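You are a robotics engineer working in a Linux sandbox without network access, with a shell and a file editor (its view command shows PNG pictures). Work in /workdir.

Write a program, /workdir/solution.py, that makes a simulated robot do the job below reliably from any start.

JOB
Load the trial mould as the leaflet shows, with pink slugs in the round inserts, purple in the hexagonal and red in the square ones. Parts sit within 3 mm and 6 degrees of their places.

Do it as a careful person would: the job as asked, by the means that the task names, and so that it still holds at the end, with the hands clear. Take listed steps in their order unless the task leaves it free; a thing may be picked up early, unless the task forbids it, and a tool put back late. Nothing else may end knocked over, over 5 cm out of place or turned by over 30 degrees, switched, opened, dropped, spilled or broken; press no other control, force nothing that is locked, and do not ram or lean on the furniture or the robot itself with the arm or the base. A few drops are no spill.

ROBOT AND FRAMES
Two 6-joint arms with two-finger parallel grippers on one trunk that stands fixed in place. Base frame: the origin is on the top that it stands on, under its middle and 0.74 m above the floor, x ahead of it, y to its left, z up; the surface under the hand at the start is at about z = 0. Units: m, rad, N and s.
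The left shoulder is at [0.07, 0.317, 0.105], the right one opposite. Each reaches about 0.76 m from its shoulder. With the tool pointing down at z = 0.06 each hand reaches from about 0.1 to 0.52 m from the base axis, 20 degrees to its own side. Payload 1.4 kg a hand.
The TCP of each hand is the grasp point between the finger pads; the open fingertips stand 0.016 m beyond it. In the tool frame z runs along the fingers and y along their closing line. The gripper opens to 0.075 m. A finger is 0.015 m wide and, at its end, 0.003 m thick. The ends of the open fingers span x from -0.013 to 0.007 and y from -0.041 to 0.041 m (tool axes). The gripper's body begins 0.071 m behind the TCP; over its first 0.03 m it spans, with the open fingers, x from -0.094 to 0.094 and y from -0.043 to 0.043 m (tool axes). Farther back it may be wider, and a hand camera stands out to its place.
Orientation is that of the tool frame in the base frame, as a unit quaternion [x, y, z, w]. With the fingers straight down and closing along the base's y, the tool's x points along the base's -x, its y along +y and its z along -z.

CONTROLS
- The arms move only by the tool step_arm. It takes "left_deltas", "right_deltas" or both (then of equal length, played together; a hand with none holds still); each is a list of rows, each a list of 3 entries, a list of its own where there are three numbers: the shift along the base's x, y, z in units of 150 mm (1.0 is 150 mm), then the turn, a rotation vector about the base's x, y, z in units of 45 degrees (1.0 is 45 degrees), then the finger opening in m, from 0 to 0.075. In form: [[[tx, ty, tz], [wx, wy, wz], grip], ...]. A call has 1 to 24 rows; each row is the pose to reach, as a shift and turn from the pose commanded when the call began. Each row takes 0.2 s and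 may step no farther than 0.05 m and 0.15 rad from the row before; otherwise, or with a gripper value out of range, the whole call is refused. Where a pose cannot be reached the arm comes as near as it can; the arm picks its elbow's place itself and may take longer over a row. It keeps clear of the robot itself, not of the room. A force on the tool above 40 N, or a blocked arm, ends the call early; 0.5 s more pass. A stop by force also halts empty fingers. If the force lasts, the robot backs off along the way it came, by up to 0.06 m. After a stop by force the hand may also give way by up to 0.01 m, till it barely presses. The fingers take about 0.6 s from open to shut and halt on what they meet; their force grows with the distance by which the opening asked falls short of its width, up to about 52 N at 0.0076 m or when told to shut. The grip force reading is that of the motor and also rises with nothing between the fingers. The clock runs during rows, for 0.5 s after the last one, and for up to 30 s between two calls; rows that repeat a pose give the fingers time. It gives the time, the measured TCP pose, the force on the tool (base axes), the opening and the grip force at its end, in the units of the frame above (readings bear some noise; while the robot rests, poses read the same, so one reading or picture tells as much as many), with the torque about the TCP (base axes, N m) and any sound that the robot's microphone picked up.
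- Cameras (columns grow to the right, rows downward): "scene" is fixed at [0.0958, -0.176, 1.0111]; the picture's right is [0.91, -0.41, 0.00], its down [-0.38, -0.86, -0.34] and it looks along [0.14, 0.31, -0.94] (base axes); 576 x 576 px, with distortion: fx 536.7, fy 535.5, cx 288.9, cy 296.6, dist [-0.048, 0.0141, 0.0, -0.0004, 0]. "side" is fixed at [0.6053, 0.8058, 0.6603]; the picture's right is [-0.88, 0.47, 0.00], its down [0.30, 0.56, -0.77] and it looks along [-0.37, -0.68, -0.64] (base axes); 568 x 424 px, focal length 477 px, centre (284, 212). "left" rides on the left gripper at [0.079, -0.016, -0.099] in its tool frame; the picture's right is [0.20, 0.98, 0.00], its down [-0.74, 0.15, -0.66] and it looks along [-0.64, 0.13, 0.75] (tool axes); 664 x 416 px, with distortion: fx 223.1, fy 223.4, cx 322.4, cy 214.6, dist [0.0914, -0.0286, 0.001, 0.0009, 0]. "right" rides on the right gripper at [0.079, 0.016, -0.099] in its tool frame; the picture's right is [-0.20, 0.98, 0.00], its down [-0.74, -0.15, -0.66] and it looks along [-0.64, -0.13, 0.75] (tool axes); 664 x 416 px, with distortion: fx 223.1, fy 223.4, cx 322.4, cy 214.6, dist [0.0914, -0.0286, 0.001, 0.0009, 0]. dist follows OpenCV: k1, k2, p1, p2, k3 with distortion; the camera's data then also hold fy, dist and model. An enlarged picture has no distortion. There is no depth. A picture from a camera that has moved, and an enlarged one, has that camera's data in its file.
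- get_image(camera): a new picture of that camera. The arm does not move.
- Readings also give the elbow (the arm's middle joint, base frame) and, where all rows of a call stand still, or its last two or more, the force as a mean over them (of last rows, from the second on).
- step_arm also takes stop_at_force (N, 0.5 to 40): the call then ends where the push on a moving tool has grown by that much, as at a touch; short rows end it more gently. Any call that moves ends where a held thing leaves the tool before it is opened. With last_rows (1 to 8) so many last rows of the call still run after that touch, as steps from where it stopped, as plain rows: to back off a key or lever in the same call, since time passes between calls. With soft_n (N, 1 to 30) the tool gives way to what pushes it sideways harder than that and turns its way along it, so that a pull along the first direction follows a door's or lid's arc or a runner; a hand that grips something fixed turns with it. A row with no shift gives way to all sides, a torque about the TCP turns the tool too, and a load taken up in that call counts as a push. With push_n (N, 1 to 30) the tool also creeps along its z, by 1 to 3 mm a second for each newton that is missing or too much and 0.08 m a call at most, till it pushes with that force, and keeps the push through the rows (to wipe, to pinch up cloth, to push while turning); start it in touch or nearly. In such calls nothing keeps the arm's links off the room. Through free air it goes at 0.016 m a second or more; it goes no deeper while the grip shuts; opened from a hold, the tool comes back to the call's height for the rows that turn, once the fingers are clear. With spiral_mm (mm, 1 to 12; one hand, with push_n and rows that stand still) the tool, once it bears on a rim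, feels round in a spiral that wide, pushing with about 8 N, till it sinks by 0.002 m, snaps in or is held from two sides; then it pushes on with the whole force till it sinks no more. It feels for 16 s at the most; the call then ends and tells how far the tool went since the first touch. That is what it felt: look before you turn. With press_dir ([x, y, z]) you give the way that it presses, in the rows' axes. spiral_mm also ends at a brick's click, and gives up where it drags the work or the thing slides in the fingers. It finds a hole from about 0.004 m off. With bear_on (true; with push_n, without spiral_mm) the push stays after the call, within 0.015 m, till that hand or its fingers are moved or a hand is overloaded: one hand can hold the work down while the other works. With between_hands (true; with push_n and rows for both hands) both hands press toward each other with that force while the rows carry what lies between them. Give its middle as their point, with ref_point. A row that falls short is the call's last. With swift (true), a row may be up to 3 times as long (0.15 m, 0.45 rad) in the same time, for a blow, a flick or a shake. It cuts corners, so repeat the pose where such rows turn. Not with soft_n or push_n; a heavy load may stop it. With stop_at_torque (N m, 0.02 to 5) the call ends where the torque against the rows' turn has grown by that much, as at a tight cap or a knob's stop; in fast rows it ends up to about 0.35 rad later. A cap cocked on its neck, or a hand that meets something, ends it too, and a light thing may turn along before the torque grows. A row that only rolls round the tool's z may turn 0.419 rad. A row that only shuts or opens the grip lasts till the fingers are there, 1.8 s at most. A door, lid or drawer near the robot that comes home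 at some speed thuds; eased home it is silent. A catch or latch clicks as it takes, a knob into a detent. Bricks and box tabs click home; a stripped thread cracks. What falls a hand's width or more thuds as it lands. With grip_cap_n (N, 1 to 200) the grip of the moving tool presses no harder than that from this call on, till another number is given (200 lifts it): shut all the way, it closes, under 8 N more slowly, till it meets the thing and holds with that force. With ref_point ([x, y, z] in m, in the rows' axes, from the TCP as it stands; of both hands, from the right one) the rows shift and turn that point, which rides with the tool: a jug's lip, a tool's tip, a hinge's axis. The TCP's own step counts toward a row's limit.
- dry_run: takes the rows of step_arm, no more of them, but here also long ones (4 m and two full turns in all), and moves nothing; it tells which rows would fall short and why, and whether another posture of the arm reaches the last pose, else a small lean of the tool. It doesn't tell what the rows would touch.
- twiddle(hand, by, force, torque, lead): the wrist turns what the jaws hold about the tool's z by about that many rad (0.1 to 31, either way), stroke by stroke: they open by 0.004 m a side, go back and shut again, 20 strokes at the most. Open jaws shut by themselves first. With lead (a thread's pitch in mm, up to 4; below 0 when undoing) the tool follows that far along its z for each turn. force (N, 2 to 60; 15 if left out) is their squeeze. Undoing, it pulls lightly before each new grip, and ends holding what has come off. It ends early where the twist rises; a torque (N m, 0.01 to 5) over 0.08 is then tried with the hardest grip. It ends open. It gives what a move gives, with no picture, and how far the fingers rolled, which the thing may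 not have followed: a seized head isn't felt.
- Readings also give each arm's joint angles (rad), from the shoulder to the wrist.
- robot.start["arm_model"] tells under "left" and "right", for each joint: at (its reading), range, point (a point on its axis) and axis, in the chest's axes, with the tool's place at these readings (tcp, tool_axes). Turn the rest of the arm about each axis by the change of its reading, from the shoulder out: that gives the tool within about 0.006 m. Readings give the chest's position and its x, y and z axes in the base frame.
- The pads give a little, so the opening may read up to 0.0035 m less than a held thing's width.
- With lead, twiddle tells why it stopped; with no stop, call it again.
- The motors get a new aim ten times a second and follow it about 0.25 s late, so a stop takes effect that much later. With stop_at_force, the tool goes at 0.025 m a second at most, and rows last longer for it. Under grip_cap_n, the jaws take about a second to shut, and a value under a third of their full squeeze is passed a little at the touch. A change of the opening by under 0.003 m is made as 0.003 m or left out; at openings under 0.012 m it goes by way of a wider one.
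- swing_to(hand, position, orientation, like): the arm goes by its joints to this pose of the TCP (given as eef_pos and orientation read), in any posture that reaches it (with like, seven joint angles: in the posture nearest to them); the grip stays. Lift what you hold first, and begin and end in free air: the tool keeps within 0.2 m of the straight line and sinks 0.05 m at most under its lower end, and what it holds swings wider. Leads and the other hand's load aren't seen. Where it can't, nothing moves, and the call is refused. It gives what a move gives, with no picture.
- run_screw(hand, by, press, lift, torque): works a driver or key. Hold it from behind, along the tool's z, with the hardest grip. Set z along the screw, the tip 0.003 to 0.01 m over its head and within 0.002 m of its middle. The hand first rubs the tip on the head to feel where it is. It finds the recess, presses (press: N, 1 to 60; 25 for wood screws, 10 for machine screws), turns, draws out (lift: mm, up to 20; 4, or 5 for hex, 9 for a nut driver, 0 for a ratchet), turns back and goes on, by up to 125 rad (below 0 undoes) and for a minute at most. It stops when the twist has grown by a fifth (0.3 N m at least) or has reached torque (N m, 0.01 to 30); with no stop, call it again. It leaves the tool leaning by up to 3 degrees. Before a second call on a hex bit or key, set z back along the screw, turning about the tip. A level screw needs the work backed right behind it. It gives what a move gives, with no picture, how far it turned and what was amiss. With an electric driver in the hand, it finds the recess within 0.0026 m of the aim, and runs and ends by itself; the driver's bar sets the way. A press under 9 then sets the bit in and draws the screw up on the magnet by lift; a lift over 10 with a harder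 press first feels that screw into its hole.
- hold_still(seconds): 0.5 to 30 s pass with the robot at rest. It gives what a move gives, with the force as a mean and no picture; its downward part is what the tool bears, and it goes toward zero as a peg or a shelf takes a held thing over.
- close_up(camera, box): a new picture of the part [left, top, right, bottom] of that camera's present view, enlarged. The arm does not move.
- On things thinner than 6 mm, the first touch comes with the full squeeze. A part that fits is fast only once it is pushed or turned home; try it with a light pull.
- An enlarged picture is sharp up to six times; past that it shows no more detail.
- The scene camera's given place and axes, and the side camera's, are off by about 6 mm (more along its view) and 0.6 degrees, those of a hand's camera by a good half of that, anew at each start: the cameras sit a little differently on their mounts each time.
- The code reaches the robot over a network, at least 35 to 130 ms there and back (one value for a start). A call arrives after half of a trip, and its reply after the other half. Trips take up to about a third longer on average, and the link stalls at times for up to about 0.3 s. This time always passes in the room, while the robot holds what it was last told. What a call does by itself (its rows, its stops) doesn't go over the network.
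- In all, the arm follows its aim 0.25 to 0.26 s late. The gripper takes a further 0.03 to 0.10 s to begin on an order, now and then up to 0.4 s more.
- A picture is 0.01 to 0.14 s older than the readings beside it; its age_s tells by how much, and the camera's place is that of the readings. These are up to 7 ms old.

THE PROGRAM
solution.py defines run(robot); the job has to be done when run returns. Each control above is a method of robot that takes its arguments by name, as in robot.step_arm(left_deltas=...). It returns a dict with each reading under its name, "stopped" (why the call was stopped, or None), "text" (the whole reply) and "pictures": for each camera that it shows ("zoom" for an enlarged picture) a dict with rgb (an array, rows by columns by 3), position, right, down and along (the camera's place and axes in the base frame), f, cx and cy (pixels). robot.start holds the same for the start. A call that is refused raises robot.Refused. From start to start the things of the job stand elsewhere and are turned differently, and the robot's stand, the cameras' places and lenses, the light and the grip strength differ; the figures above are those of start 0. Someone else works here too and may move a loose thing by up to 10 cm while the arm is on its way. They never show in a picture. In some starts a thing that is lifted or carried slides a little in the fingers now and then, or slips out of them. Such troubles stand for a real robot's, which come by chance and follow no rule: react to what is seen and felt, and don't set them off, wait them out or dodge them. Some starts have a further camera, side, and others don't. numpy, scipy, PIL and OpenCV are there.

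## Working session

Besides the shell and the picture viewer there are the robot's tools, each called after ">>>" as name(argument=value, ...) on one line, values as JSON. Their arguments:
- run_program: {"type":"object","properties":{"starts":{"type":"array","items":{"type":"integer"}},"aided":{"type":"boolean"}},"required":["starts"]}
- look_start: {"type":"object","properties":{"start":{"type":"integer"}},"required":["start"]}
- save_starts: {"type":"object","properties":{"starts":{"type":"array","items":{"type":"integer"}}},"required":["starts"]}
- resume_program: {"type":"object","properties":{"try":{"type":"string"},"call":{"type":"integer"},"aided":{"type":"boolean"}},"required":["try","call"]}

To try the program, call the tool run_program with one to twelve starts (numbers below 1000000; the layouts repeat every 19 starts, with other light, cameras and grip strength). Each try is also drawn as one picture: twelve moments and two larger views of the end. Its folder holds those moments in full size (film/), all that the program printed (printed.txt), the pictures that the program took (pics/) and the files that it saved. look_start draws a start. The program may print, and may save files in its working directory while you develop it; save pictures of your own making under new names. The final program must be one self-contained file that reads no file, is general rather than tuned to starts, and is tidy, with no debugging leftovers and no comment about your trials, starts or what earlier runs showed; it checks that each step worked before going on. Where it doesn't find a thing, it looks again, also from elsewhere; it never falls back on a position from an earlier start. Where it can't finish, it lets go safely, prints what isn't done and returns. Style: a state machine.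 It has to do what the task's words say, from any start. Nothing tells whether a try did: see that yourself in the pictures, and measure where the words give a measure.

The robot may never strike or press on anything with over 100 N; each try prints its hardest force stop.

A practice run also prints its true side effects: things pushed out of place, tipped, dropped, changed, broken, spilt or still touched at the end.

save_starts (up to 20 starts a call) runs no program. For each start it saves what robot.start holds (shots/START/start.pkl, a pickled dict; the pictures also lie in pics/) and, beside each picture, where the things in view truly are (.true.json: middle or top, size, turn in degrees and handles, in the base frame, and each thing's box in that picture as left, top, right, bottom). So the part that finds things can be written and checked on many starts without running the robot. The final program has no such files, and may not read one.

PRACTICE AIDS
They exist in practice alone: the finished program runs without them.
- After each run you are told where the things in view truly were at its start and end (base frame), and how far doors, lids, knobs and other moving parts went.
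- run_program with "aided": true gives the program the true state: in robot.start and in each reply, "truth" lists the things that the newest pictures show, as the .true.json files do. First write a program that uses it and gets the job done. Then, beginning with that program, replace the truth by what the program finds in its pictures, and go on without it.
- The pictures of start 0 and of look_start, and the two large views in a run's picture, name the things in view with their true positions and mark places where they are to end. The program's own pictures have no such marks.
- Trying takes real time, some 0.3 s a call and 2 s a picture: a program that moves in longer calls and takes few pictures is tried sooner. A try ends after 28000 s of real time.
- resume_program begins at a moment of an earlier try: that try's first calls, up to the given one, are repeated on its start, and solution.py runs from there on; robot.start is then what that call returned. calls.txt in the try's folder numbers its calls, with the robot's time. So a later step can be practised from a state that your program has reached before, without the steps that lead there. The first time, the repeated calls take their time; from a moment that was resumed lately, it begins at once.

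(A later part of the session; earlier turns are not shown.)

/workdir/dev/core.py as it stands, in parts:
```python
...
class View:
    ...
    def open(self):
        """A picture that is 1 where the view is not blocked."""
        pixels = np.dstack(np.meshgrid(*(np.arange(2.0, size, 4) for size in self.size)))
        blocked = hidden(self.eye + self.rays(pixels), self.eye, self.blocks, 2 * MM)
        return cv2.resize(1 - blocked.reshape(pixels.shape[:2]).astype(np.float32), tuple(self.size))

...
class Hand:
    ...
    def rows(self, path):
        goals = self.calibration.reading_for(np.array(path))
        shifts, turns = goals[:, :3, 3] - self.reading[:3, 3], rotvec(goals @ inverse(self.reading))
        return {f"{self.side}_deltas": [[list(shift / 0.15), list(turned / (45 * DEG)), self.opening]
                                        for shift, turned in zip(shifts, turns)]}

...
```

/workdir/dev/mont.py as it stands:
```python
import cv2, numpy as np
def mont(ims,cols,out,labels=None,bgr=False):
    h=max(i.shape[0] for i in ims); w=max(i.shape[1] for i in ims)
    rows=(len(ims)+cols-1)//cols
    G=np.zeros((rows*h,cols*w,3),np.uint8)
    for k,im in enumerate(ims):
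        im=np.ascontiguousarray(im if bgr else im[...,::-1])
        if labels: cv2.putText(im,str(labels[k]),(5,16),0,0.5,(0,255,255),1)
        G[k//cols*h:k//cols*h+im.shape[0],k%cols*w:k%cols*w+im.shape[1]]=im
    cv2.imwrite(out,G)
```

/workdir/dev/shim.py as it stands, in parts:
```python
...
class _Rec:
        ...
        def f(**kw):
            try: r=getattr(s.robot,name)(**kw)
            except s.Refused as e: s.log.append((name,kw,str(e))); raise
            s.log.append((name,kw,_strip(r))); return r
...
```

View /workdir/pics/tmp.png

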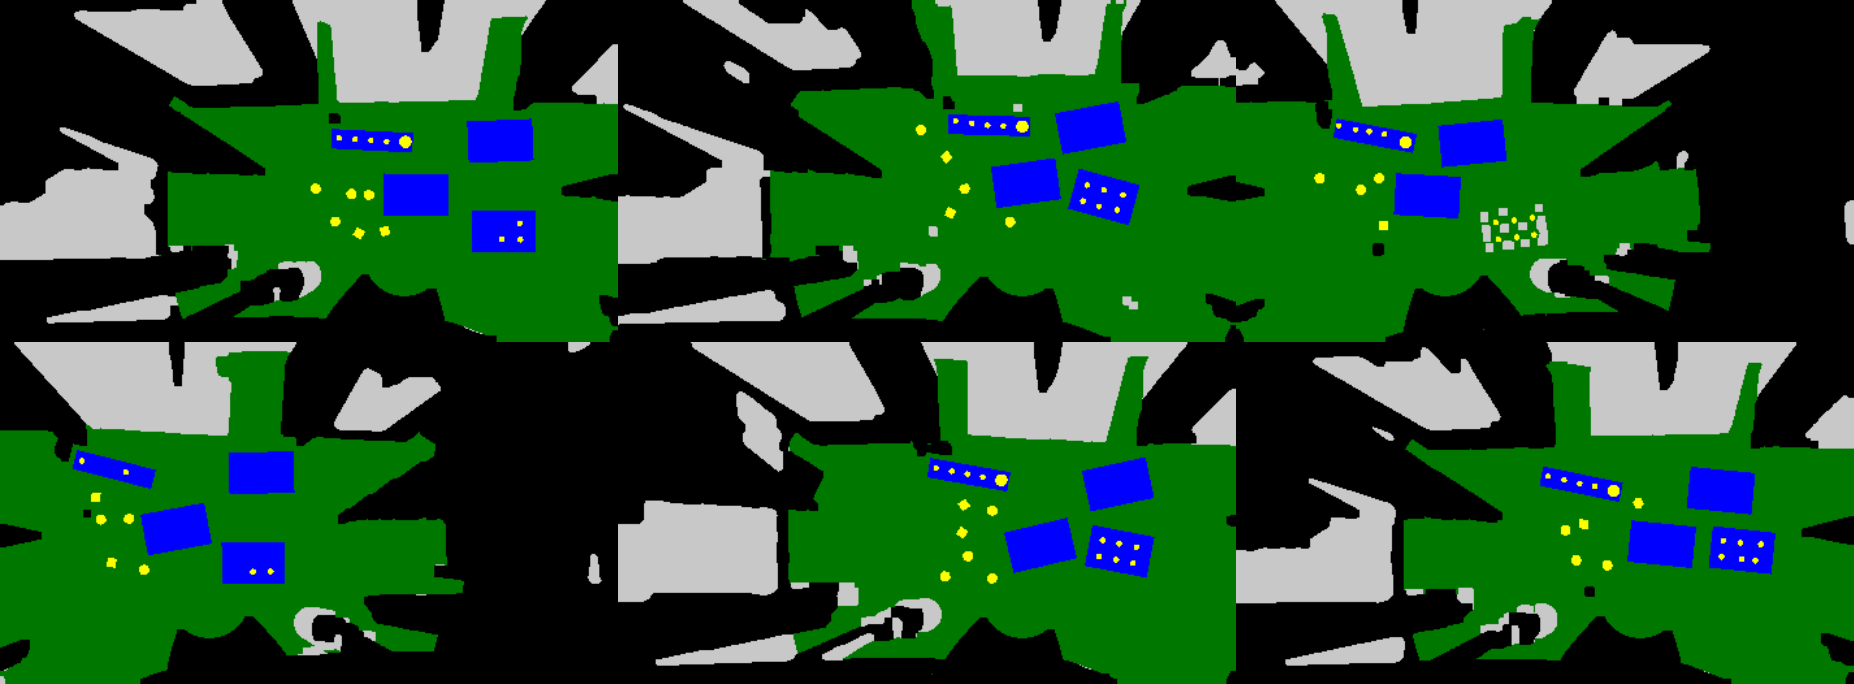

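>>> run_program(starts=[1])

```text
start 1: the program ran to its end; ended at 740 s after 843 calls; force stops 0; side effects: tm lid is still touched; picture: runs/011_start1/film.png
truly, at the start (base frame, m): mould base middle [0.245, -0.332, 0.014], turned -92.0 degrees; round insert middle [0.25, -0.136, 0.014], turned -75.0 degrees; silicone slug middle [0.104, -0.648, 0.015], turned -91.0 degrees; hexagonal insert middle [0.168, -0.084, 0.014], turned -62.0 degrees; round insert middle [0.268, -0.028, 0.014], turned -100.0 degrees; silicone slug middle [0.155, -0.595, 0.015], turned -91.0 degrees; silicone slug middle [0.107, -0.54, 0.015], turned -91.0 degrees; square insert middle [0.135, -0.236, 0.014], turned -73.0 degrees; silicone slug middle [0.154, -0.649, 0.015], turned -91.0 degrees; square insert middle [0.13, -0.158, 0.014], turned -122.0 degrees; silicone slug middle [0.105, -0.594, 0.015], turned -91.0 degrees; guide pin middle [0.418, -0.101, 0.041], turned -94.0 degrees; hexagonal insert middle [0.248, -0.188, 0.014], turned -93.0 degrees; guide pin middle [0.415, -0.148, 0.041], turned -94.0 degrees; guide pin middle [0.411, -0.196, 0.041], turned -94.0 degrees; guide pin middle [0.408, -0.244, 0.041], turned -94.0 degrees
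truly, at the end (base frame, m): mould base middle [0.245, -0.332, 0.014], turned -92.0 degrees; round insert middle [0.219, -0.282, 0.028], turned -130.0 degrees; silicone slug middle [0.274, -0.283, 0.041], turned -1.0 degrees; hexagonal insert middle [0.273, -0.333, 0.028], turned -152.0 degrees; round insert middle [0.274, -0.283, 0.028], turned -153.0 degrees; silicone slug middle [0.272, -0.333, 0.041], turned -31.0 degrees; silicone slug middle [0.217, -0.331, 0.041], turned -50.0 degrees; square insert middle [0.215, -0.381, 0.028], turned 178.0 degrees; silicone slug middle [0.271, -0.383, 0.041], turned -63.0 degrees; square insert middle [0.271, -0.383, 0.028], turned -92.0 degrees; silicone slug middle [0.215, -0.381, 0.041], turned -36.0 degrees; guide pin middle [0.298, -0.248, 0.041], turned -80.0 degrees; hexagonal insert middle [0.217, -0.331, 0.028], turned 148.0 degrees; guide pin middle [0.293, -0.42, 0.041], turned -109.0 degrees; guide pin middle [0.193, -0.417, 0.041], turned -172.0 degrees; guide pin middle [0.198, -0.245, 0.041], turned -123.0 degrees
1|0.5) d(0.0 -2.3 1.6|0.3 0.4)
SEAT: the mould is not where it was
814 RECOVER lid t=809
814 CARRY lid t=809
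815  hold lid q0.69 s0.77 c0.00 at(252 -330 83.4|0.9) d(-0.0 0.0 -0.0|0.0 -0.0)
817 SEAT lid t=812
818  hold lid q0.69 s0.77 c0.00 at(251 -330 83.4|0.8) d(0.0 0.0 -0.0|0.0 0.0)
818  sight mould q0.61 s0.11 c0.69 at(251 -333 0.6|0.9) d(-0.2 -2.9 2.1|0.2 0.3)
SEAT: the mould is not where it was
818 RECOVER lid t=813
818 CARRY lid t=813
819  hold lid q0.69 s0.77 c0.00 at(251 -331 83.4|0.8) d(0.0 -0.0 0.0|0.0 0.0)
821 SEAT lid t=815
822  hold lid q0.69 s0.77 c0.00 at(250 -330 82.9|0.8) d(0.0 0.0 0.0|0.0 -0.0)
822  sight mould q0.59 s0.11 c0.71 at(251 -333 0.6|0.8) d(-0.2 -3.0 2.1|0.1 0.3)
SEAT: the mould is not where it was
822 RECOVER lid t=817
822 CARRY lid t=817
823  hold lid q0.69 s0.77 c0.00 at(251 -330 82.7|0.8) d(-0.0 -0.0 0.0|0.0 -0.0)
825 SEAT lid t=819
826  hold lid q0.68 s0.78 c0.00 at(251 -329 82.6|0.8) d(0.0 -0.1 0.0|0.1 0.0)
826  sight mould q0.59 s0.11 c0.69 at(251 -332 0.5|0.5) d(0.2 -2.4 1.9|0.3 0.4)
SEAT: the mould is not where it was
826 RECOVER lid t=820
826 CARRY lid t=820
827  hold lid q0.68 s0.77 c0.00 at(251 -329 82.6|0.8) d(0.0 0.0 0.0|0.0 -0.0)
829 SEAT lid t=823
830  hold lid q0.69 s0.77 c0.00 at(251 -330 83.4|0.7) d(-0.0 0.1 -0.0|0.1 -0.0)
830  sight mould q0.58 s0.11 c0.67 at(251 -333 0.2|0.5) d(-0.0 -3.2 1.6|0.3 0.2)
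SEAT: the mould is not where it was
830 RECOVER lid t=824
830 CARRY lid t=824
831  hold lid q0.70 s0.77 c0.00 at(251 -330 83.4|0.7) d(0.0 0.0 0.0|0.0 -0.0)
833 SEAT lid t=827
834  hold lid q0.69 s0.77 c0.00 at(251 -331 83.7|0.7) d(-0.0 -0.0 0.0|0.0 0.0)
834  sight mould q0.58 s0.11 c0.68 at(251 -332 0.6|0.1) d(-0.1 -2.7 2.1|0.9 0.1)
SEAT: the mould is not where it was
834 RECOVER lid t=828
834 CARRY lid t=828
835  hold lid q0.69 s0.77 c0.00 at(251 -331 83.8|0.7) d(0.0 0.0 -0.0|0.0 0.0)
837 SEAT lid t=830
838  hold lid q0.69 s0.77 c0.00 at(252 -330 83.5|0.7) d(0.0 0.0 -0.0|0.0 -0.0)
838  sight mould q0.59 s0.11 c0.71 at(252 -332 0.4|0.5) d(0.3 -2.4 1.8|0.3 0.4)
SEAT: the mould is not where it was
838 RECOVER lid t=832
838 CARRY lid t=832
839  hold lid q0.69 s0.77 c0.00 at(251 -330 83.4|0.7) d(-0.0 -0.0 -0.0|0.0 -0.0)
841 SEAT lid t=834
842  hold lid q0.69 s0.77 c0.00 at(251 -330 83.0|0.7) d(0.0 0.0 0.0|0.1 -0.0)
842  sight mould q0.60 s0.11 c0.69 at(251 -332 0.7|0.9) d(0.1 -2.2 2.1|0.1 0.5)
SEAT: the mould is not where it was
842 GIVE_UP lid t=836
842 FINISH lid t=836
Not done: 1 x lid
Not done: 1 x thermometer
```

```bash
cd /workdir && head -150 runs/011_start1/printed.txt | cut -c1-110
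```

```text
  0 FIND_MOULD  t=0
  3  recognise mould q0.72 s0.87 c0.88 at(240 -334 4.3|1.4)
  3 CALIBRATE  t=4
  5  calibrate 0.77 q0.70 s0.84 c0.00 at(241 -332 5.5|1.4) d(1.0 1.3 5.5|1.4 -0.3)
  7  calibrate 0.83 q0.71 s0.82 c0.00 at(250 -331 -0.0|0.2) d(-1.0 -0.2 -0.0|0.2 0.4)
  9  calibrate 0.81 q0.72 s0.67 c0.00 at(253 -334 0.2|0.6) d(1.8 -1.2 0.2|0.6 -0.3)
 11  calibrate 0.81 q0.69 s0.80 c0.00 at(248 -332 -0.1|0.2) d(-0.0 0.9 -0.1|0.2 0.0)
 13  calibrate 0.85 q0.71 s0.73 c0.00 at(249 -331 0.2|0.4) d(0.5 1.0 0.2|0.4 0.0)
 15  calibrate 0.82 q0.73 s0.59 c0.00 at(250 -332 0.1|0.2) d(0.8 -0.5 0.1|0.2 0.1)
 17  calibrate 0.81 q0.66 s0.70 c0.00 at(250 -332 -0.2|0.3) d(0.8 -0.0 -0.2|0.3 -0.1)
 17 SURVEY  t=23
 19  recognise lid q0.19 s0.25 c0.88 at(267 -330 1.6|0.4)
 19  recognise lid q0.52 s0.50 c0.82 at(139 -601 -5.1|1.6)
 19  recognise lid q0.70 s0.51 c0.83 at(413 -578 -0.1|0.9)
 19  recognise rack q0.33 s0.65 c0.69 at(401 -195 -1.0|0.9)
 19  recognise tray q0.82 s0.54 c0.78 at(139 -601 -3.1|0.9)
 20  recognise pink slug q0.84 s0.91 c1.00 at(165 -541 1.3|0.3)
 21  recognise purple slug q0.84 s0.94 c0.92 at(115 -541 1.2|0.4)
 22  recognise purple slug q0.82 s0.94 c0.93 at(165 -597 -0.1|0.3)
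 23  recognise round insert q0.78 s0.93 c0.77 at(266 -26 2.6|0.4)
 24  recognise round insert q0.78 s0.89 c0.72 at(250 -134 1.4|0.5)
 25  recognise hexagonal insert q0.83 s0.86 c0.62 at(249 -186 1.0|0.6)
 26  recognise hexagonal insert q0.29 s0.82 c0.44 at(420 -303 0.9|0.5)
 27  recognise hexagonal insert q0.17 s0.90 c0.59 at(181 -491 0.4|0.2)
 28  recognise hexagonal insert q0.20 s0.69 c0.78 at(180 -619 0.4|0.1)
 29  recognise hexagonal insert q0.77 s0.66 c0.58 at(167 -83 2.6|0.4)
 30  recognise square insert q0.77 s0.47 c0.88 at(138 -235 -1.2|0.5)
 32  recognise lid q0.50 s0.85 c0.82 at(138 -598 -4.3|0.4)
 32  recognise lid q0.18 s0.22 c0.91 at(268 -331 0.9|0.0)
 32  recognise rack q0.38 s0.67 c0.60 at(386 -196 0.0|0.9)
 32  recognise tray q0.76 s0.86 c0.79 at(138 -601 -1.5|0.0)
 33  recognise pink slug q0.88 s0.65 c1.00 at(112 -650 2.4|0.3)
 34  recognise red slug q0.89 s0.61 c0.93 at(163 -652 1.3|0.1)
 35  recognise red slug q0.91 s0.64 c0.95 at(113 -596 2.0|0.1)
 37  recognise lid q0.39 s0.46 c0.86 at(139 -604 -4.1|1.2)
 37  recognise lid q0.15 s0.23 c0.90 at(272 -334 0.5|0.3)
 39  recognise lid q0.61 s0.80 c0.89 at(416 -590 2.7|0.7)
 41  recognise rack q0.80 s0.46 c0.72 at(414 -200 0.5|0.9)
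 43  recognise rack q0.80 s0.96 c0.78 at(416 -197 1.1|0.9)
 44  recognise thermometer q0.81 s0.70 c0.71 at(411 -299 8.2|0.4)
 45  recognise guide pin q0.85 s0.57 c0.82 at(413 -241 12.7|0.4)
 46  recognise guide pin q0.86 s0.57 c0.83 at(415 -193 13.0|0.5)
 47  recognise guide pin q0.86 s0.56 c0.81 at(418 -145 13.1|0.4)
 48  recognise guide pin q0.85 s0.57 c0.82 at(420 -98 13.5|0.6)
 53  recognise square insert q0.87 s0.87 c0.74 at(131 -157 0.9|1.0)
 55 CHOOSE  t=71
 56 PICK round insert t=71
 58  sight round insert q0.77 s0.87 c0.69 at(270 -26 2.5|1.2) d(3.8 -0.1 -0.0|0.8 0.9)
 60  sight round insert q0.79 s0.87 c0.66 at(271 -26 2.3|1.3) d(1.5 -0.3 -0.2|0.1 -0.4)
 62  sight round insert q0.78 s0.87 c0.67 at(271 -26 2.3|1.3) d(-0.1 0.0 -0.0|0.1 -0.3)
 64  grip round insert 0.0316
 66 CARRY round insert t=80
 67  hold round insert q0.89 s0.72 c0.00 at(272 -26 85.9|1.3) d(0.7 1.0 -0.1|0.1 0.2)
 69 SEAT round insert t=83
 71  hold round insert q0.84 s0.72 c0.00 at(278 -284 87.7|0.3) d(0.1 -0.0 -0.0|0.1 -0.1)
 71  sight mould q0.69 s0.83 c0.93 at(250 -331 -0.5|0.5) d(0.1 1.0 -0.5|0.5 -0.1)
 71  miss 16.6509
 75  hold round insert q0.86 s0.72 c0.00 at(278 -282 32.3|0.9) d(-0.4 0.1 0.2|0.4 0.1)
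 75  sight mould q0.69 s0.75 c0.87 at(250 -332 -0.6|0.5) d(0.3 -1.3 -0.2|0.1 -0.1)
 75  miss 1.4745
 80  hold round insert q0.86 s0.72 c0.00 at(279 -283 32.8|0.7) d(0.1 0.0 -0.0|0.1 -0.2)
 80  sight mould q0.70 s0.75 c0.88 at(250 -332 -0.5|0.6) d(0.3 0.7 0.2|0.1 0.4)
 80  miss 0.8361
 81  left 1.3037 [-0.2 -0.5  0.1]
 84 CHECK round insert t=95
 85  sight round insert q0.82 s0.66 c0.55 at(278 -282 14.2|0.9) d(-0.8 -0.2 0.4|0.3 0.4)
 85 CHOOSE  t=96
 86 PICK round insert t=96
 88  sight round insert q0.79 s0.87 c0.67 at(253 -135 1.1|0.9) d(2.8 -1.0 -0.3|0.5 -0.5)
 91  sight round insert q0.78 s0.87 c0.65 at(253 -135 0.9|1.0) d(0.3 0.2 -0.2|0.1 -0.4)
 93  sight round insert q0.80 s0.87 c0.65 at(253 -134 0.9|1.1) d(-0.1 0.4 -0.0|0.1 0.9)
 95  grip round insert 0.0316
 97 CARRY round insert t=105
 98  hold round insert q0.88 s0.72 c0.00 at(254 -134 85.3|1.1) d(0.8 0.7 -0.3|0.2 0.1)
100 SEAT round insert t=108
102  hold round insert q0.86 s0.72 c0.00 at(225 -281 87.5|1.7) d(0.1 0.1 -0.4|1.6 -0.5)
102  sight mould q0.68 s0.67 c0.79 at(249 -330 -0.9|0.6) d(-1.0 1.3 -0.5|0.2 -0.3)
102  miss 16.891
107  hold round insert q0.84 s0.72 c0.00 at(221 -280 33.2|0.7) d(-0.4 0.2 0.4|0.3 -0.4)
107  sight mould q0.69 s0.64 c0.73 at(250 -331 -0.8|0.6) d(0.5 -0.3 0.1|0.1 0.1)
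107  miss 1.196
111  hold round insert q0.84 s0.72 c0.00 at(223 -280 32.4|0.8) d(0.0 -0.0 -0.0|0.0 -0.2)
111  sight mould q0.68 s0.65 c0.72 at(250 -331 -1.1|0.6) d(-0.0 -0.5 -0.3|0.1 -0.1)
111  miss 1.0791
114  hold round insert q0.85 s0.72 c0.00 at(222 -280 32.7|0.7) d(-0.0 0.0 0.0|0.0 -0.2)
114  sight mould q0.69 s0.65 c0.72 at(249 -331 -1.0|0.5) d(-0.3 -0.2 0.1|0.0 -0.0)
114  miss 0.7951
115  left 1.0963 [ 0.1 -0.6  0. ]
118 CHECK round insert t=125
119  sight round insert q0.79 s0.68 c0.56 at(222 -281 14.5|0.8) d(-0.1 0.1 0.9|0.4 -0.6)
119 CHOOSE  t=125
120 PICK hexagonal insert t=126
122  sight hexagonal insert q0.73 s0.85 c0.73 at(170 -82 1.6|1.1) d(2.9 1.1 -1.0|0.8 -0.0)
125  sight hexagonal insert q0.77 s0.85 c0.58 at(170 -82 1.8|1.2) d(0.0 0.0 0.2|0.1 -0.2)
127  grip hexagonal insert 0.0299
129 CARRY hexagonal insert t=134
130  hold hexagonal insert q0.76 s0.66 c0.00 at(170 -82 85.6|1.2) d(0.9 1.7 -0.1|0.1 0.1)
132 SEAT hexagonal insert t=139
134  hold hexagonal insert q0.76 s0.66 c0.00 at(279 -331 87.0|0.7) d(-0.1 0.1 0.4|0.2 0.1)
134  sight mould q0.70 s0.80 c0.85 at(249 -332 -0.2|0.4) d(0.0 -0.3 0.8|0.2 0.2)
134  miss 16.3362
139  hold hexagonal insert q0.81 s0.67 c0.00 at(277 -332 32.8|0.6) d(-0.3 0.0 0.2|0.4 -0.1)
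139  sight mould q0.68 s0.75 c0.83 at(250 -333 0.0|0.3) d(0.3 -0.9 0.2|0.1 0.0)
139  miss 1.5558
143  hold hexagonal insert q0.83 s0.67 c0.00 at(278 -333 32.9|0.4) d(0.0 0.0 -0.0|0.1 -0.0)
143  sight mould q0.68 s0.75 c0.81 at(250 -333 0.1|0.3) d(-0.2 -0.8 0.1|0.0 -0.2)
143  miss 0.7388
144  left 1.2971 [0.4 1.  1. ]
147 CHECK hexagonal insert t=154
148  sight hexagonal insert q0.74 s0.68 c1.00 at(277 -334 14.4|0.7) d(-0.7 0.4 0.4|0.6 -0.4)
148 CHOOSE  t=154
149 PICK hexagonal insert t=155
151  sight hexagonal insert q0.83 s0.85 c0.74 at(251 -187 -0.0|0.9) d(1.5 -0.9 -1.0|0.3 0.1)
153  sight hexagonal insert q0.78 s0.85 c0.67 at(252 -188 0.2|0.8) d(1.4 -1.0 0.2|0.1 -0.4)
155  sight hexagonal insert q0.80 s0.85 c0.67 at(252 -188 0.3|0.8) d(-0.1 0.1 0.2|0.1 -0.1)
157  grip hexagonal insert 0.0299
159 CARRY hexagonal insert t=164
160  hold hexagonal insert q0.76 s0.67 c0.00 at(253 -187 84.6|0.8) d(1.5 0.9 -0.1|0.1 0.2)
163 SEAT hexagonal insert t=171
165  hold hexagonal insert q0.70 s0.67 c0.00 at(222 -332 86.1|0.4) d(-0.0 0.1 0.1|0.1 -0.1)
165  sight mould q0.71 s0.70 c0.83 at(250 -331 -0.1|0.5) d(0.3 2.1 -0.2|0.3 -0.1)
165  miss 16.0635
170  hold hexagonal insert q0.75 s0.67 c0.00 at(222 -332 33.0|0.5) d(-0.1 0.2 0.3|0.2 0.0)
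170  sight mould q0.70 s0.64 c0.80 at(250 -332 -0.2|0.4) d(0.3 -1.0 -0.1|0.1 0.0)
170  miss 0.5954
171  left 0.3748 [ 0.4 -0.3  3.1]
174 CHECK hexagonal insert t=182
175  sight hexagonal insert q0.70 s0.62 c0.97 at(222 -331 15.1|1.0) d(-0.2 1.0 1.4|0.8 -0.3)
175 CHOOSE  t=183
177 PICK square insert t=183
179  sight square insert q0.84 s0.87 c0.72 at(132 -156 0.8|1.4) d(1.7 1.8 -0.1|0.7 -0.1)
182  sight square insert q0.83 s0.85 c0.66 at(133 -156 0.9|1.4) d(0.9 -0.6 0.0|0.5 -0.5)
184  grip square insert 0.0278
186 CARRY square insert t=192
187  hold square insert q0.85 s0.63 c0.00 at(133 -156 85.4|1.6) d(-0.3 0.3 -0.0|0.7 0.4)
189 SEAT square insert t=198
191  hold square insert q0.87 s0.63 c0.00 at(277 -383 85.4|0.3) d(0.1 -0.1 -0.2|0.0 -0.0)
191  sight mould q0.68 s0.74 c0.84 at(249 -333 0.3|0.5) d(-1.6 -0.6 0.4|0.4 0.2)
191  miss 15.8429
196  hold square insert q0.86 s0.63 c0.00 at(275 -383 32.5|0.8) d(-0.4 0.1 0.4|0.4 -0.0)
196  sight mould q0.68 s0.70 c0.78 at(249 -333 0.4|0.5) d(0.3 -0.3 0.1|0.0 -0.2)
196  miss 1.5415
199  hold square insert q0.85 s0.63 c0.00 at(276 -384 32.9|0.8) d(0.0 0.1 -0.0|0.2 0.1)
199  sight mould q0.69 s0.69 c0.79 at(249 -334 0.4|0.4) d(-0.1 -0.3 0.0|0.1 0.0)
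199  miss 0.559
200  left 0.4129 [-0.4  0.6 -0.1]
203 CHECK square insert t=211
204  sight square insert q0.75 s0.62 c0.72 at(275 -384 14.1|0.5) d(-0.9 0.2 0.1|0.4 -0.1)
204 CHOOSE  t=212
208 PICK square insert t=213
```

```bash
cd /workdir && f=runs/011_start1/printed.txt; grep -E "left|^[A-Z_]+:" $f | head -22; grep -n "PICK guide" $f | head -1; awk '/PICK guide/{c++} c==4' $f | head -60 | cut -c1-110
```

```text
 81  left 1.3037 [-0.2 -0.5  0.1]
115  left 1.0963 [ 0.1 -0.6  0. ]
144  left 1.2971 [0.4 1.  1. ]
171  left 0.3748 [ 0.4 -0.3  3.1]
200  left 0.4129 [-0.4  0.6 -0.1]
239  left 1.5249 [ 1.3 -0.9  4.2]
267  left 6.1993 [ 1.1 -0.4 -1.1]
SEAT: the red slug stands on the rim
280  left 0.983 [-1.  -0.2  1.4]
315  left 2.4085 [0.2 0.  1.2]
351  left 6.0838 [-1.8 -0.2  0.3]
SEAT: the purple slug stands on the rim
367  left 5.8797 [-2.7 -0.2 -0.1]
SEAT: the purple slug stands on the rim
383  left 0.6853 [ 0.5 -0.4  1.7]
413  left 5.597 [-0.2  0.2 -0.8]
SEAT: the red slug stands on the rim
433  left 6.267 [-0.1 -0.6  0.2]
SEAT: the red slug stands on the rim
447  left 0.572 [ 1.9 -0.2  1.1]
478  left 0.9177 [0.1 0.4 0.7]
512  left 4.7872 [-1.1  0.4 -0.4]
448:592 PICK guide pin t=581
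690 PICK guide pin t=684
692  sight guide pin q0.77 s0.58 c0.82 at(413 -243 13.4|0.5) d(0.1 -2.2 0.7|0.2 -0.7)
695  sight guide pin q0.76 s0.58 c0.85 at(413 -243 13.5|0.6) d(-0.2 -0.0 0.0|0.2 0.2)
697  grip guide pin 0.0171
699 CARRY guide pin t=694
700  hold guide pin q0.84 s0.56 c0.00 at(415 -241 85.2|1.2) d(1.5 1.2 -0.3|0.5 0.1)
702 SEAT guide pin t=697
704  hold guide pin q0.84 s0.46 c0.00 at(200 -246 85.2|0.6) d(-0.3 0.2 0.4|0.2 -0.4)
704  sight mould q0.63 s0.71 c0.57 at(251 -330 -1.3|0.6) d(1.8 3.5 -1.1|1.1 -0.1)
704  miss 16.0517
709  hold guide pin q0.85 s0.46 c0.00 at(202 -243 32.5|0.6) d(0.1 0.0 0.1|0.2 -0.3)
709  sight mould q0.63 s0.60 c0.48 at(251 -330 -1.4|0.8) d(0.4 0.1 -0.1|0.1 0.1)
709  miss 0.2957
710  left 2.2921 [-1.1 -1.3  1.8]
713 CHECK guide pin t=711
714  sight guide pin q0.80 s0.71 c0.86 at(202 -243 13.3|0.5) d(-0.6 -0.2 1.8|0.7 0.2)
714 CHOOSE  t=712
715 PICK lid t=712
717  sight lid q0.79 s0.68 c0.87 at(415 -591 5.0|0.6) d(-1.6 -1.2 2.3|0.3 -0.1)
720  sight lid q0.72 s0.75 c0.82 at(414 -593 5.1|0.6) d(-0.3 -1.1 0.1|0.1 -0.2)
722  sight lid q0.73 s0.75 c0.82 at(414 -594 5.4|0.7) d(-0.6 -1.0 0.3|0.0 -0.1)
724  grip lid 0.0638
726 CARRY lid t=725
727  hold lid q0.69 s0.77 c0.00 at(413 -595 85.1|1.1) d(-0.0 -0.5 -0.4|0.3 -0.1)
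729 SEAT lid t=729
730  hold lid q0.68 s0.77 c0.00 at(248 -332 85.4|0.6) d(-0.0 -0.2 0.1|0.2 -0.0)
730  sight mould q0.63 s0.10 c0.72 at(251 -332 0.5|0.4) d(0.3 -2.4 2.0|0.5 0.2)
SEAT: the mould is not where it was
730 RECOVER lid t=731
730 CARRY lid t=731
731  hold lid q0.67 s0.77 c0.00 at(248 -332 85.4|0.6) d(0.0 -0.0 0.0|0.0 0.0)
733 SEAT lid t=733
734  hold lid q0.68 s0.77 c0.00 at(250 -331 83.1|0.4) d(0.0 -0.0 0.0|0.0 0.0)
734  sight mould q0.60 s0.11 c0.69 at(251 -332 0.5|0.7) d(0.2 -2.3 1.9|0.1 0.5)
SEAT: the mould is not where it was
734 RECOVER lid t=735
734 CARRY lid t=735
735  hold lid q0.68 s0.77 c0.00 at(250 -331 83.1|0.4) d(0.0 0.0 -0.0|0.0 0.0)
737 SEAT lid t=737
738  hold lid q0.68 s0.77 c0.00 at(251 -330 82.6|0.7) d(-0.0 -0.0 -0.0|0.0 -0.0)
738  sight mould q0.60 s0.11 c0.68 at(251 -332 0.4|0.7) d(-0.1 -2.4 1.9|0.1 0.3)
SEAT: the mould is not where it was
738 RECOVER lid t=739
738 CARRY lid t=739
739  hold lid q0.68 s0.77 c0.00 at(251 -330 82.5|0.7) d(0.0 0.0 -0.0|0.0 -0.0)
741 SEAT lid t=741
742  hold lid q0.68 s0.77 c0.00 at(251 -331 82.3|0.8) d(0.0 -0.0 0.0|0.1 0.0)
742  sight mould q0.57 s0.11 c0.69 at(251 -332 0.3|0.3) d(0.2 -2.5 1.7|1.0 0.1)
SEAT: the mould is not where it was
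742 RECOVER lid t=743
742 CARRY lid t=743
743  hold lid q0.68 s0.78 c0.00 at(251 -331 82.3|0.8) d(-0.0 -0.0 -0.0|0.0 0.0)
745 SEAT lid t=745
746  hold lid q0.69 s0.77 c0.00 at(252 -330 83.8|0.8) d(-0.0 0.1 -0.0|0.1 -0.0)
746  sight mould q0.59 s0.12 c0.72 at(251 -332 0.5|0.5) d(0.1 -2.4 1.9|0.3 0.4)
SEAT: the mould is not where it was
746 RECOVER lid t=747
746 CARRY lid t=747
747  hold lid q0.69 s0.77 c0.00 at(252 -330 83.8|0.8) d(0.0 0.0 -0.0|0.0 -0.0)
749 SEAT lid t=749
```

```bash
cd /workdir && cat > dev/lg.py <<'E'
import pickle,sys,numpy as np
def load(run):
    import glob
    d=glob.glob(f'/workdir/runs/{run}*')[0]
    return d,*pickle.load(open(d+'/log.pkl','rb'))
if __name__=='__main__':
    d,S,log=load(sys.argv[1])
    for n in range(int(sys.argv[2]),int(sys.argv[3])+1):
        name,kw,r=log[n-1]
        if isinstance(r,str): print(n,name,'REFUSED',r); continue
        sd=[k for k in kw if k.endswith('_deltas')]
        if name=='step_arm':
            s=sd[0][:-7]; rows=kw[sd[0]]
            print(n,len(rows),np.round(np.array(rows[-1][0])*150,1),np.round(np.array(rows[-1][1])*45,1),'g%.0f'%(rows[-1][2]*1e3),{k:v for k,v in kw.items() if k not in sd},'->',np.round(np.array(r[s+'_eef_pos'])*1e3,1),r[s+'_contact_force'],r[s+'_grip_width'],r['stopped'] or '')
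        elif name=='dry_run': print(n,'dry',r['text'][:200])
        else: print(n,name)
E
python dev/lg.py 011 258 270; python dev/lg.py 011 349 352;  python dev/lg.py 011 715 730
```

```text
258 close_up
259 dry every row is in reach
260 11 [113.2 266.9   0.7] [ 0.5 -0.4 26.7] g0 {} -> [ 269.8 -380.8  113. ] [3.1, -1.8, 1.6] 0.0171 
261 get_image
262 close_up
263 3 [  2.5  -0.7 -38.6] [0.2 0.3 0.2] g0 {} -> [ 272.9 -381.1   75.9] [-1.5, -0.9, 1.2] 0.0171 
264 1 [-1.3 -0.5 -1.6] [0.4 0.6 0.1] g0 {} -> [ 271.8 -381.6   73.6] [-2.3, 1.8, -0.6] 0.0171 
265 get_image
266 close_up
267 5 [  0.3  -0.1 -14.7] [-0.3 -0.4  0.4] g0 {'stop_at_force': 8} -> [ 271.9 -381.4   65. ] [1.1, -0.4, -1.1] 0.0171 stopped in row 5 (right hand): the force on the tool changed by as much as was asked; the commanded pose now lies on the row's line, as far along as the tool got
268 3 [ 0.2 -0.1 25. ] [0. 0. 0.] g0 {} -> [ 272.  -381.7   89.3] [0.8, 0.3, -1.4] 0.0171 
269 2 [ 0.2  0.2 23.1] [-0.  -0.1 -0. ] g0 {} -> [ 271.8 -380.8  112.3] [-1.3, 0.5, -2.0] 0.0171 
270 close_up
349 get_image
350 close_up
351 5 [ -0.1  -0.1 -14.8] [-0.1  0.  -0.1] g0 {'stop_at_force': 8} -> [ 273.  -332.7   65.4] [-1.8, -0.2, 0.3] 0.0168 stopped in row 5 (right hand): the force on the tool changed by as much as was asked; the commanded pose now lies on the row's line, as far along as the tool got
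352 3 [ 0.2 -0.  25. ] [-0. -0.  0.] g0 {} -> [ 273.1 -333.5   89.4] [0.1, 0.2, -1.2] 0.0168 
715 dry every row is in reach
716 17 [ 211.5 -342.    -3.5] [ -0.6 -11.5  17.7] g75 {} -> [ 407.1 -586.2   98.4] [-3.3, 5.0, -1.5] 0.0751 
717 get_image
718 3 [  0.1  -1.7 -41.3] [-0.  -0.1  0.4] g75 {} -> [ 407.9 -588.    58.3] [-0.6, -0.2, 0.9] 0.0751 
719 1 [-1.3 -0.1 -1.2] [-0.1  0.2  0.2] g75 {} -> [ 406.9 -587.3   55.9] [1.2, -1.4, 1.4] 0.0751 
720 get_image
721 1 [-0.3 -1.6  1.4] [-0.3 -0.  -0.2] g75 {} -> [ 406.7 -588.7   56.3] [-2.0, 1.1, -1.1] 0.0751 
722 get_image
723 9 [ -0.6  -1.  -25.8] [-0.1  0.  -0.6] g75 {'stop_at_force': 8} -> [ 406.1 -590.5   32.4] [2.2, -1.2, 1.3] 0.0751 
724 2 [0 0 0] [0 0 0] g0 {'grip_cap_n': 50} -> [ 405.6 -589.9   31.1] [4.4, -2.7, 5.1] 0.0638 
725 3 [ 0.1 -0.1 25. ] [0. 0. 0.] g0 {} -> [ 402.5 -588.2   49.7] [-0.8, 0.1, -8.0] 0.0638 
726 4 [ 3.5 -2.1 60.5] [-0.8 -1.   0.1] g0 {} -> [ 405.9 -591.1  110.7] [-4.2, 5.4, -8.5] 0.0638 
727 get_image
728 dry every row is in reach
729 16 [-162.5  262.     0.4] [ 0.9  0.  -2.4] g0 {} -> [ 240.7 -330.8  113.9] [2.2, -1.6, -3.7] 0.0638 
730 get_image
```

```bash
cd /workdir && python - <<'E'
import sys; sys.path.insert(0,'dev')
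from mont import mont; import cv2,glob
fs=[glob.glob('runs/011_start1/pics/%03d_*.png'%n)[0] for n in (75,266,709,717,722,730)]
mont([cv2.imread(f) for f in fs],3,'pics/tmp.png',labels=[f[-12:] for f in fs],bgr=True)
E
```

```text
Traceback (most recent call last):
  File "<stdin>", line 3, in <module>
IndexError: list index out of range
```

```bash
cd /workdir && ls runs/011_start1/pics | grep png | tr '\n' ' ' | cut -c1-1500; ls runs/011_start1/pics | grep -c png; ls runs/011_start1/pics | tail -5; du -sh runs/011_start1; df -h /workdir | tail -1; sed -n '60,70p' runs/011_start1/calls.txt
```

```text
000_left.png 000_right.png 000_scene.png 000_side.png 003_right.png 006_right.png 008_right.png 011_right.png 014_right.png 016_right.png 019_right.png 021_right.png 024_right.png 025_zoom.png 026_zoom.png 027_zoom.png 028_zoom.png 029_zoom.png 030_zoom.png 031_zoom.png 032_zoom.png 034_zoom.png 035_zoom.png 036_zoom.png 038_right.png 039_zoom.png 041_zoom.png 042_zoom.png 044_right.png 047_right.png 049_right.png 052_right.png 053_zoom.png 054_zoom.png 055_zoom.png 056_zoom.png 057_zoom.png 060_right.png 062_right.png 063_zoom.png 065_right.png 069_zoom.png 071_zoom.png 074_zoom.png 080_zoom.png 083_right.png 084_zoom.png 088_right.png 089_zoom.png 093_right.png 094_zoom.png 100_zoom.png 104_zoom.png 107_zoom.png 109_zoom.png 115_zoom.png 119_right.png 120_zoom.png 124_right.png 125_zoom.png 128_right.png 130_zoom.png 132_right.png 133_zoom.png 139_zoom.png 142_zoom.png 146_zoom.png 152_zoom.png 155_right.png 156_zoom.png 161_right.png 162_zoom.png 165_right.png 166_zoom.png 172_zoom.png 175_zoom.png 177_zoom.png 179_zoom.png 185_zoom.png 190_right.png 191_zoom.png 195_right.png 196_zoom.png 202_zoom.png 206_zoom.png 209_zoom.png 215_zoom.png 218_right.png 219_zoom.png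 224_right.png 225_zoom.png 227_right.png 228_zoom.png 233_zoom.png 240_zoom.png 242_zoom.png 247_zoom.png 251_right.png 252_zoom.png 255_right.png 256_zoom.png 260_right.png 261_zoom.png 263_right.png 264_zoom.png 268_right.png 269_zoom.png 275_zoom.png 278_zoom.png 282_zoom.png 286_zoom.png 291_zoom.png 294_r
345
890_right.png
891_right.json
891_right.png
894_right.json
894_right.png
135M	runs/011_start1
/dev/vda        252G  2.1G   80G   3% /
60 72.0 s close_up
61 73.0 s step_arm
62 73.0 s close_up
63 75.2 s step_arm
64 77.0 s step_arm
65 78.2 s step_arm
66 79.6 s step_arm
67 79.7 s close_up
68 80.0 s dry_run
69 82.8 s step_arm
70 82.9 s get_image
```

```bash
cd /workdir && cat >> dev/lg.py <<'E'
def files(d,log):
    import glob,os
    fs=sorted((f for f in glob.glob(d+'/pics/*.png') if not os.path.basename(f).startswith('000')),key=lambda f:int(os.path.basename(f).split('_')[0]))
    ns=[n+1 for n,(name,kw,r) in enumerate(log) if not isinstance(r,str) and r.get('pictures')]
    return dict(zip(ns,fs))
E
cat > dev/show.py <<'E'
import sys,cv2; sys.path.insert(0,'/workdir/dev')
from lg import *; from mont import mont
d,S,log=load(sys.argv[1]); F=files(d,log); ns=[min(F,key=lambda k:abs(k-int(a))) for a in sys.argv[2:]]
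mont([cv2.imread(F[n]) for n in ns],min(3,len(ns)) if len(ns)!=4 else 2,'/workdir/pics/tmp.png',labels=ns,bgr=True)
E
python dev/show.py 011 75 266 709 717 722 730
```

```text
(no output)
```

View /workdir/pics/tmp.png

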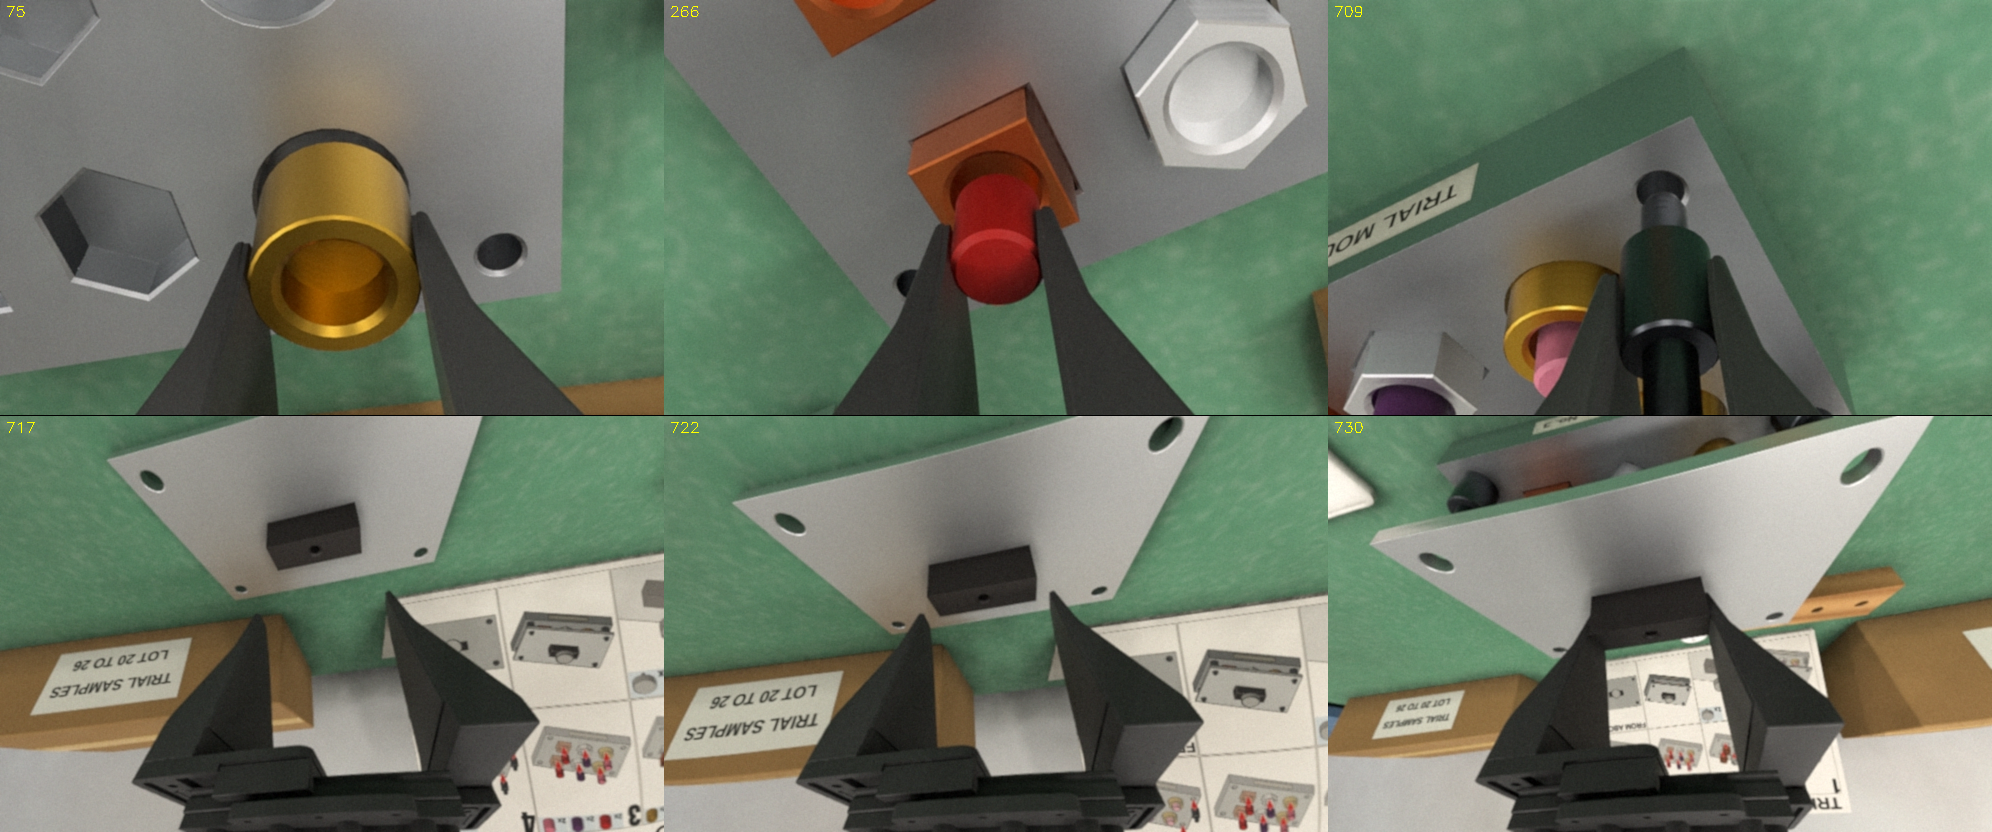

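```bash
cd /workdir && f=runs/011_start1/printed.txt; awk '$1>=244 && $1<=285' $f | cut -c1-110; awk '$1>=322 && $1<=386' $f | grep -v -E "miss|RECOV|CARRY"| cut -c1-110; python -c "
import json
for t in json.load(open('shots/1/pics/000_scene.true.json'))['things'][:13]: print(t['name'],t['centre'],t['size'])"
```

```text
244 PICK red slug t=250
246  sight red slug q0.72 s0.80 c0.95 at(158 -652 5.3|1.7) d(-4.6 -0.7 4.0|1.5 -0.7)
250  sight red slug q0.78 s0.80 c0.95 at(159 -652 7.7|1.4) d(0.9 0.5 2.4|0.4 0.2)
253  sight red slug q0.84 s0.80 c0.94 at(160 -652 8.6|0.7) d(0.7 -0.2 0.9|1.0 -0.0)
255  grip red slug 0.0171
257 CARRY red slug t=259
258  hold red slug q0.89 s0.47 c0.00 at(160 -653 86.1|0.9) d(-0.8 -0.5 -0.0|0.8 0.0)
260 SEAT red slug t=262
262  hold red slug q0.89 s0.47 c0.00 at(274 -383 85.5|0.6) d(0.2 -0.1 -0.3|0.1 0.0)
262  sight mould q0.64 s0.70 c0.80 at(249 -333 0.3|0.6) d(-0.2 -0.7 -0.7|0.4 0.5)
262  miss 11.9367
266  hold red slug q0.88 s0.48 c0.00 at(276 -383 46.7|0.9) d(-0.6 0.3 0.6|0.6 0.0)
266  sight mould q0.64 s0.65 c0.80 at(249 -333 0.4|0.4) d(0.1 -0.6 0.2|0.4 0.0)
266  miss 0.7346
267  left 6.1993 [ 1.1 -0.4 -1.1]
267 RECOVER red slug t=269
269 CARRY red slug t=270
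270  hold red slug q0.93 s0.46 c0.00 at(275 -382 85.9|5.4) d(-0.7 0.2 0.4|4.8 -0.0)
272 SEAT red slug t=272
274  hold red slug q0.93 s0.46 c0.00 at(277 -384 86.3|0.6) d(0.3 -0.1 -0.4|0.1 -0.1)
274  sight mould q0.67 s0.65 c0.80 at(250 -333 -0.1|0.4) d(0.6 -0.1 -0.5|0.5 -0.1)
274  miss 11.8601
279  hold red slug q0.90 s0.45 c0.00 at(277 -384 47.6|0.5) d(-0.8 0.3 0.6|0.7 0.0)
279  sight mould q0.66 s0.63 c0.79 at(250 -334 0.3|0.3) d(-0.1 -0.6 0.3|0.5 0.0)
279  miss 0.6819
280  left 0.983 [-1.  -0.2  1.4]
283 CHECK red slug t=282
284  sight red slug q0.78 s0.51 c0.85 at(275 -384 31.2|0.9) d(-2.1 0.8 1.2|0.7 -0.0)
284 CHOOSE  t=283
285 PICK pink slug t=283
322  sight purple slug q0.69 s0.80 c0.88 at(160 -599 3.9|1.8) d(-5.4 -2.6 4.0|1.6 0.4)
325  sight purple slug q0.76 s0.80 c0.89 at(159 -599 6.2|1.7) d(-0.2 0.6 2.3|0.2 -0.0)
327  sight purple slug q0.78 s0.80 c0.89 at(159 -598 7.1|0.9) d(-0.1 0.2 0.9|0.8 0.0)
331  grip purple slug 0.0168
334  hold purple slug q0.87 s0.47 c0.00 at(160 -599 85.9|0.8) d(-0.8 -1.0 -0.2|1.7 0.1)
336 SEAT purple slug t=327
338  hold purple slug q0.90 s0.47 c0.00 at(276 -332 86.6|1.2) d(-0.1 0.0 0.1|0.1 0.1)
338  sight mould q0.62 s0.82 c0.79 at(249 -332 -0.2|0.6) d(-1.4 0.3 0.3|0.2 0.1)
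342  hold purple slug q0.89 s0.47 c0.00 at(277 -333 45.8|0.5) d(-0.0 -0.0 0.1|0.2 0.0)
342  sight mould q0.61 s0.79 c0.76 at(249 -333 -0.0|0.4) d(0.9 -0.8 0.1|0.2 0.0)
347  hold purple slug q0.89 s0.47 c0.00 at(278 -334 47.1|0.4) d(-0.0 0.0 0.0|0.0 0.1)
347  sight mould q0.60 s0.78 c0.74 at(249 -333 0.2|0.5) d(-0.5 -0.4 0.2|0.1 -0.2)
350  hold purple slug q0.89 s0.47 c0.00 at(277 -333 46.9|0.6) d(0.0 0.0 0.0|0.1 0.1)
350  sight mould q0.61 s0.79 c0.76 at(249 -333 0.3|0.5) d(-0.1 0.3 0.0|0.0 -0.0)
351  left 6.0838 [-1.8 -0.2  0.3]
354  hold purple slug q0.89 s0.47 c0.00 at(277 -333 85.5|1.0) d(-0.2 0.0 0.1|0.7 0.1)
356 SEAT purple slug t=346
358  hold purple slug q0.90 s0.47 c0.00 at(277 -334 86.7|0.5) d(0.1 -0.0 -0.2|0.1 0.1)
358  sight mould q0.63 s0.82 c0.79 at(249 -332 0.3|0.5) d(0.2 0.8 0.0|0.4 0.2)
362  hold purple slug q0.90 s0.47 c0.00 at(277 -333 46.5|0.6) d(0.0 -0.0 0.1|0.1 0.1)
362  sight mould q0.59 s0.79 c0.74 at(249 -332 -0.0|0.5) d(0.3 -0.4 -0.3|0.2 0.0)
366  hold purple slug q0.89 s0.47 c0.00 at(278 -333 46.3|0.6) d(-0.0 -0.0 -0.0|0.1 0.1)
366  sight mould q0.60 s0.78 c0.75 at(249 -333 0.3|0.6) d(-0.5 -0.2 0.3|0.1 -0.1)
367  left 5.8797 [-2.7 -0.2 -0.1]
370  hold purple slug q0.90 s0.47 c0.00 at(276 -332 85.4|1.2) d(-0.2 0.1 0.2|0.6 0.1)
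372 SEAT purple slug t=363
374  hold purple slug q0.89 s0.47 c0.00 at(277 -333 86.7|0.6) d(0.1 -0.0 -0.2|0.0 0.1)
374  sight mould q0.63 s0.82 c0.79 at(249 -333 0.1|0.5) d(0.1 0.1 -0.1|0.1 -0.1)
379  hold purple slug q0.90 s0.47 c0.00 at(277 -333 46.6|0.6) d(0.0 -0.0 0.0|0.1 0.1)
379  sight mould q0.60 s0.79 c0.75 at(250 -332 -0.1|0.5) d(0.5 0.3 -0.2|0.1 0.3)
382  hold purple slug q0.90 s0.47 c0.00 at(278 -333 46.7|0.3) d(-0.0 -0.0 -0.0|0.1 0.1)
382  sight mould q0.59 s0.77 c0.75 at(249 -332 0.1|0.5) d(-0.1 -0.1 0.2|0.1 0.1)
383  left 0.6853 [ 0.5 -0.4  1.7]
386 CHECK purple slug t=377
mould base [0.245, -0.332, 0.014] [0.2, 0.128, 0.028]
round insert [0.25, -0.136, 0.014] [0.032, 0.032, 0.028]
silicone slug [0.104, -0.648, 0.015] [0.018, 0.018, 0.022]
hexagonal insert [0.168, -0.084, 0.014] [0.03, 0.035, 0.028]
round insert [0.268, -0.028, 0.014] [0.032, 0.032, 0.028]
silicone slug [0.155, -0.595, 0.015] [0.018, 0.018, 0.022]
silicone slug [0.107, -0.54, 0.015] [0.018, 0.018, 0.022]
square insert [0.135, -0.236, 0.014] [0.028, 0.028, 0.028]
silicone slug [0.154, -0.649, 0.015] [0.018, 0.018, 0.022]
square insert [0.13, -0.158, 0.014] [0.028, 0.028, 0.028]
silicone slug [0.105, -0.594, 0.015] [0.018, 0.018, 0.022]
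guide pin [0.418, -0.101, 0.041] [0.018, 0.018, 0.057]
hexagonal insert [0.248, -0.188, 0.014] [0.03, 0.035, 0.028]
```

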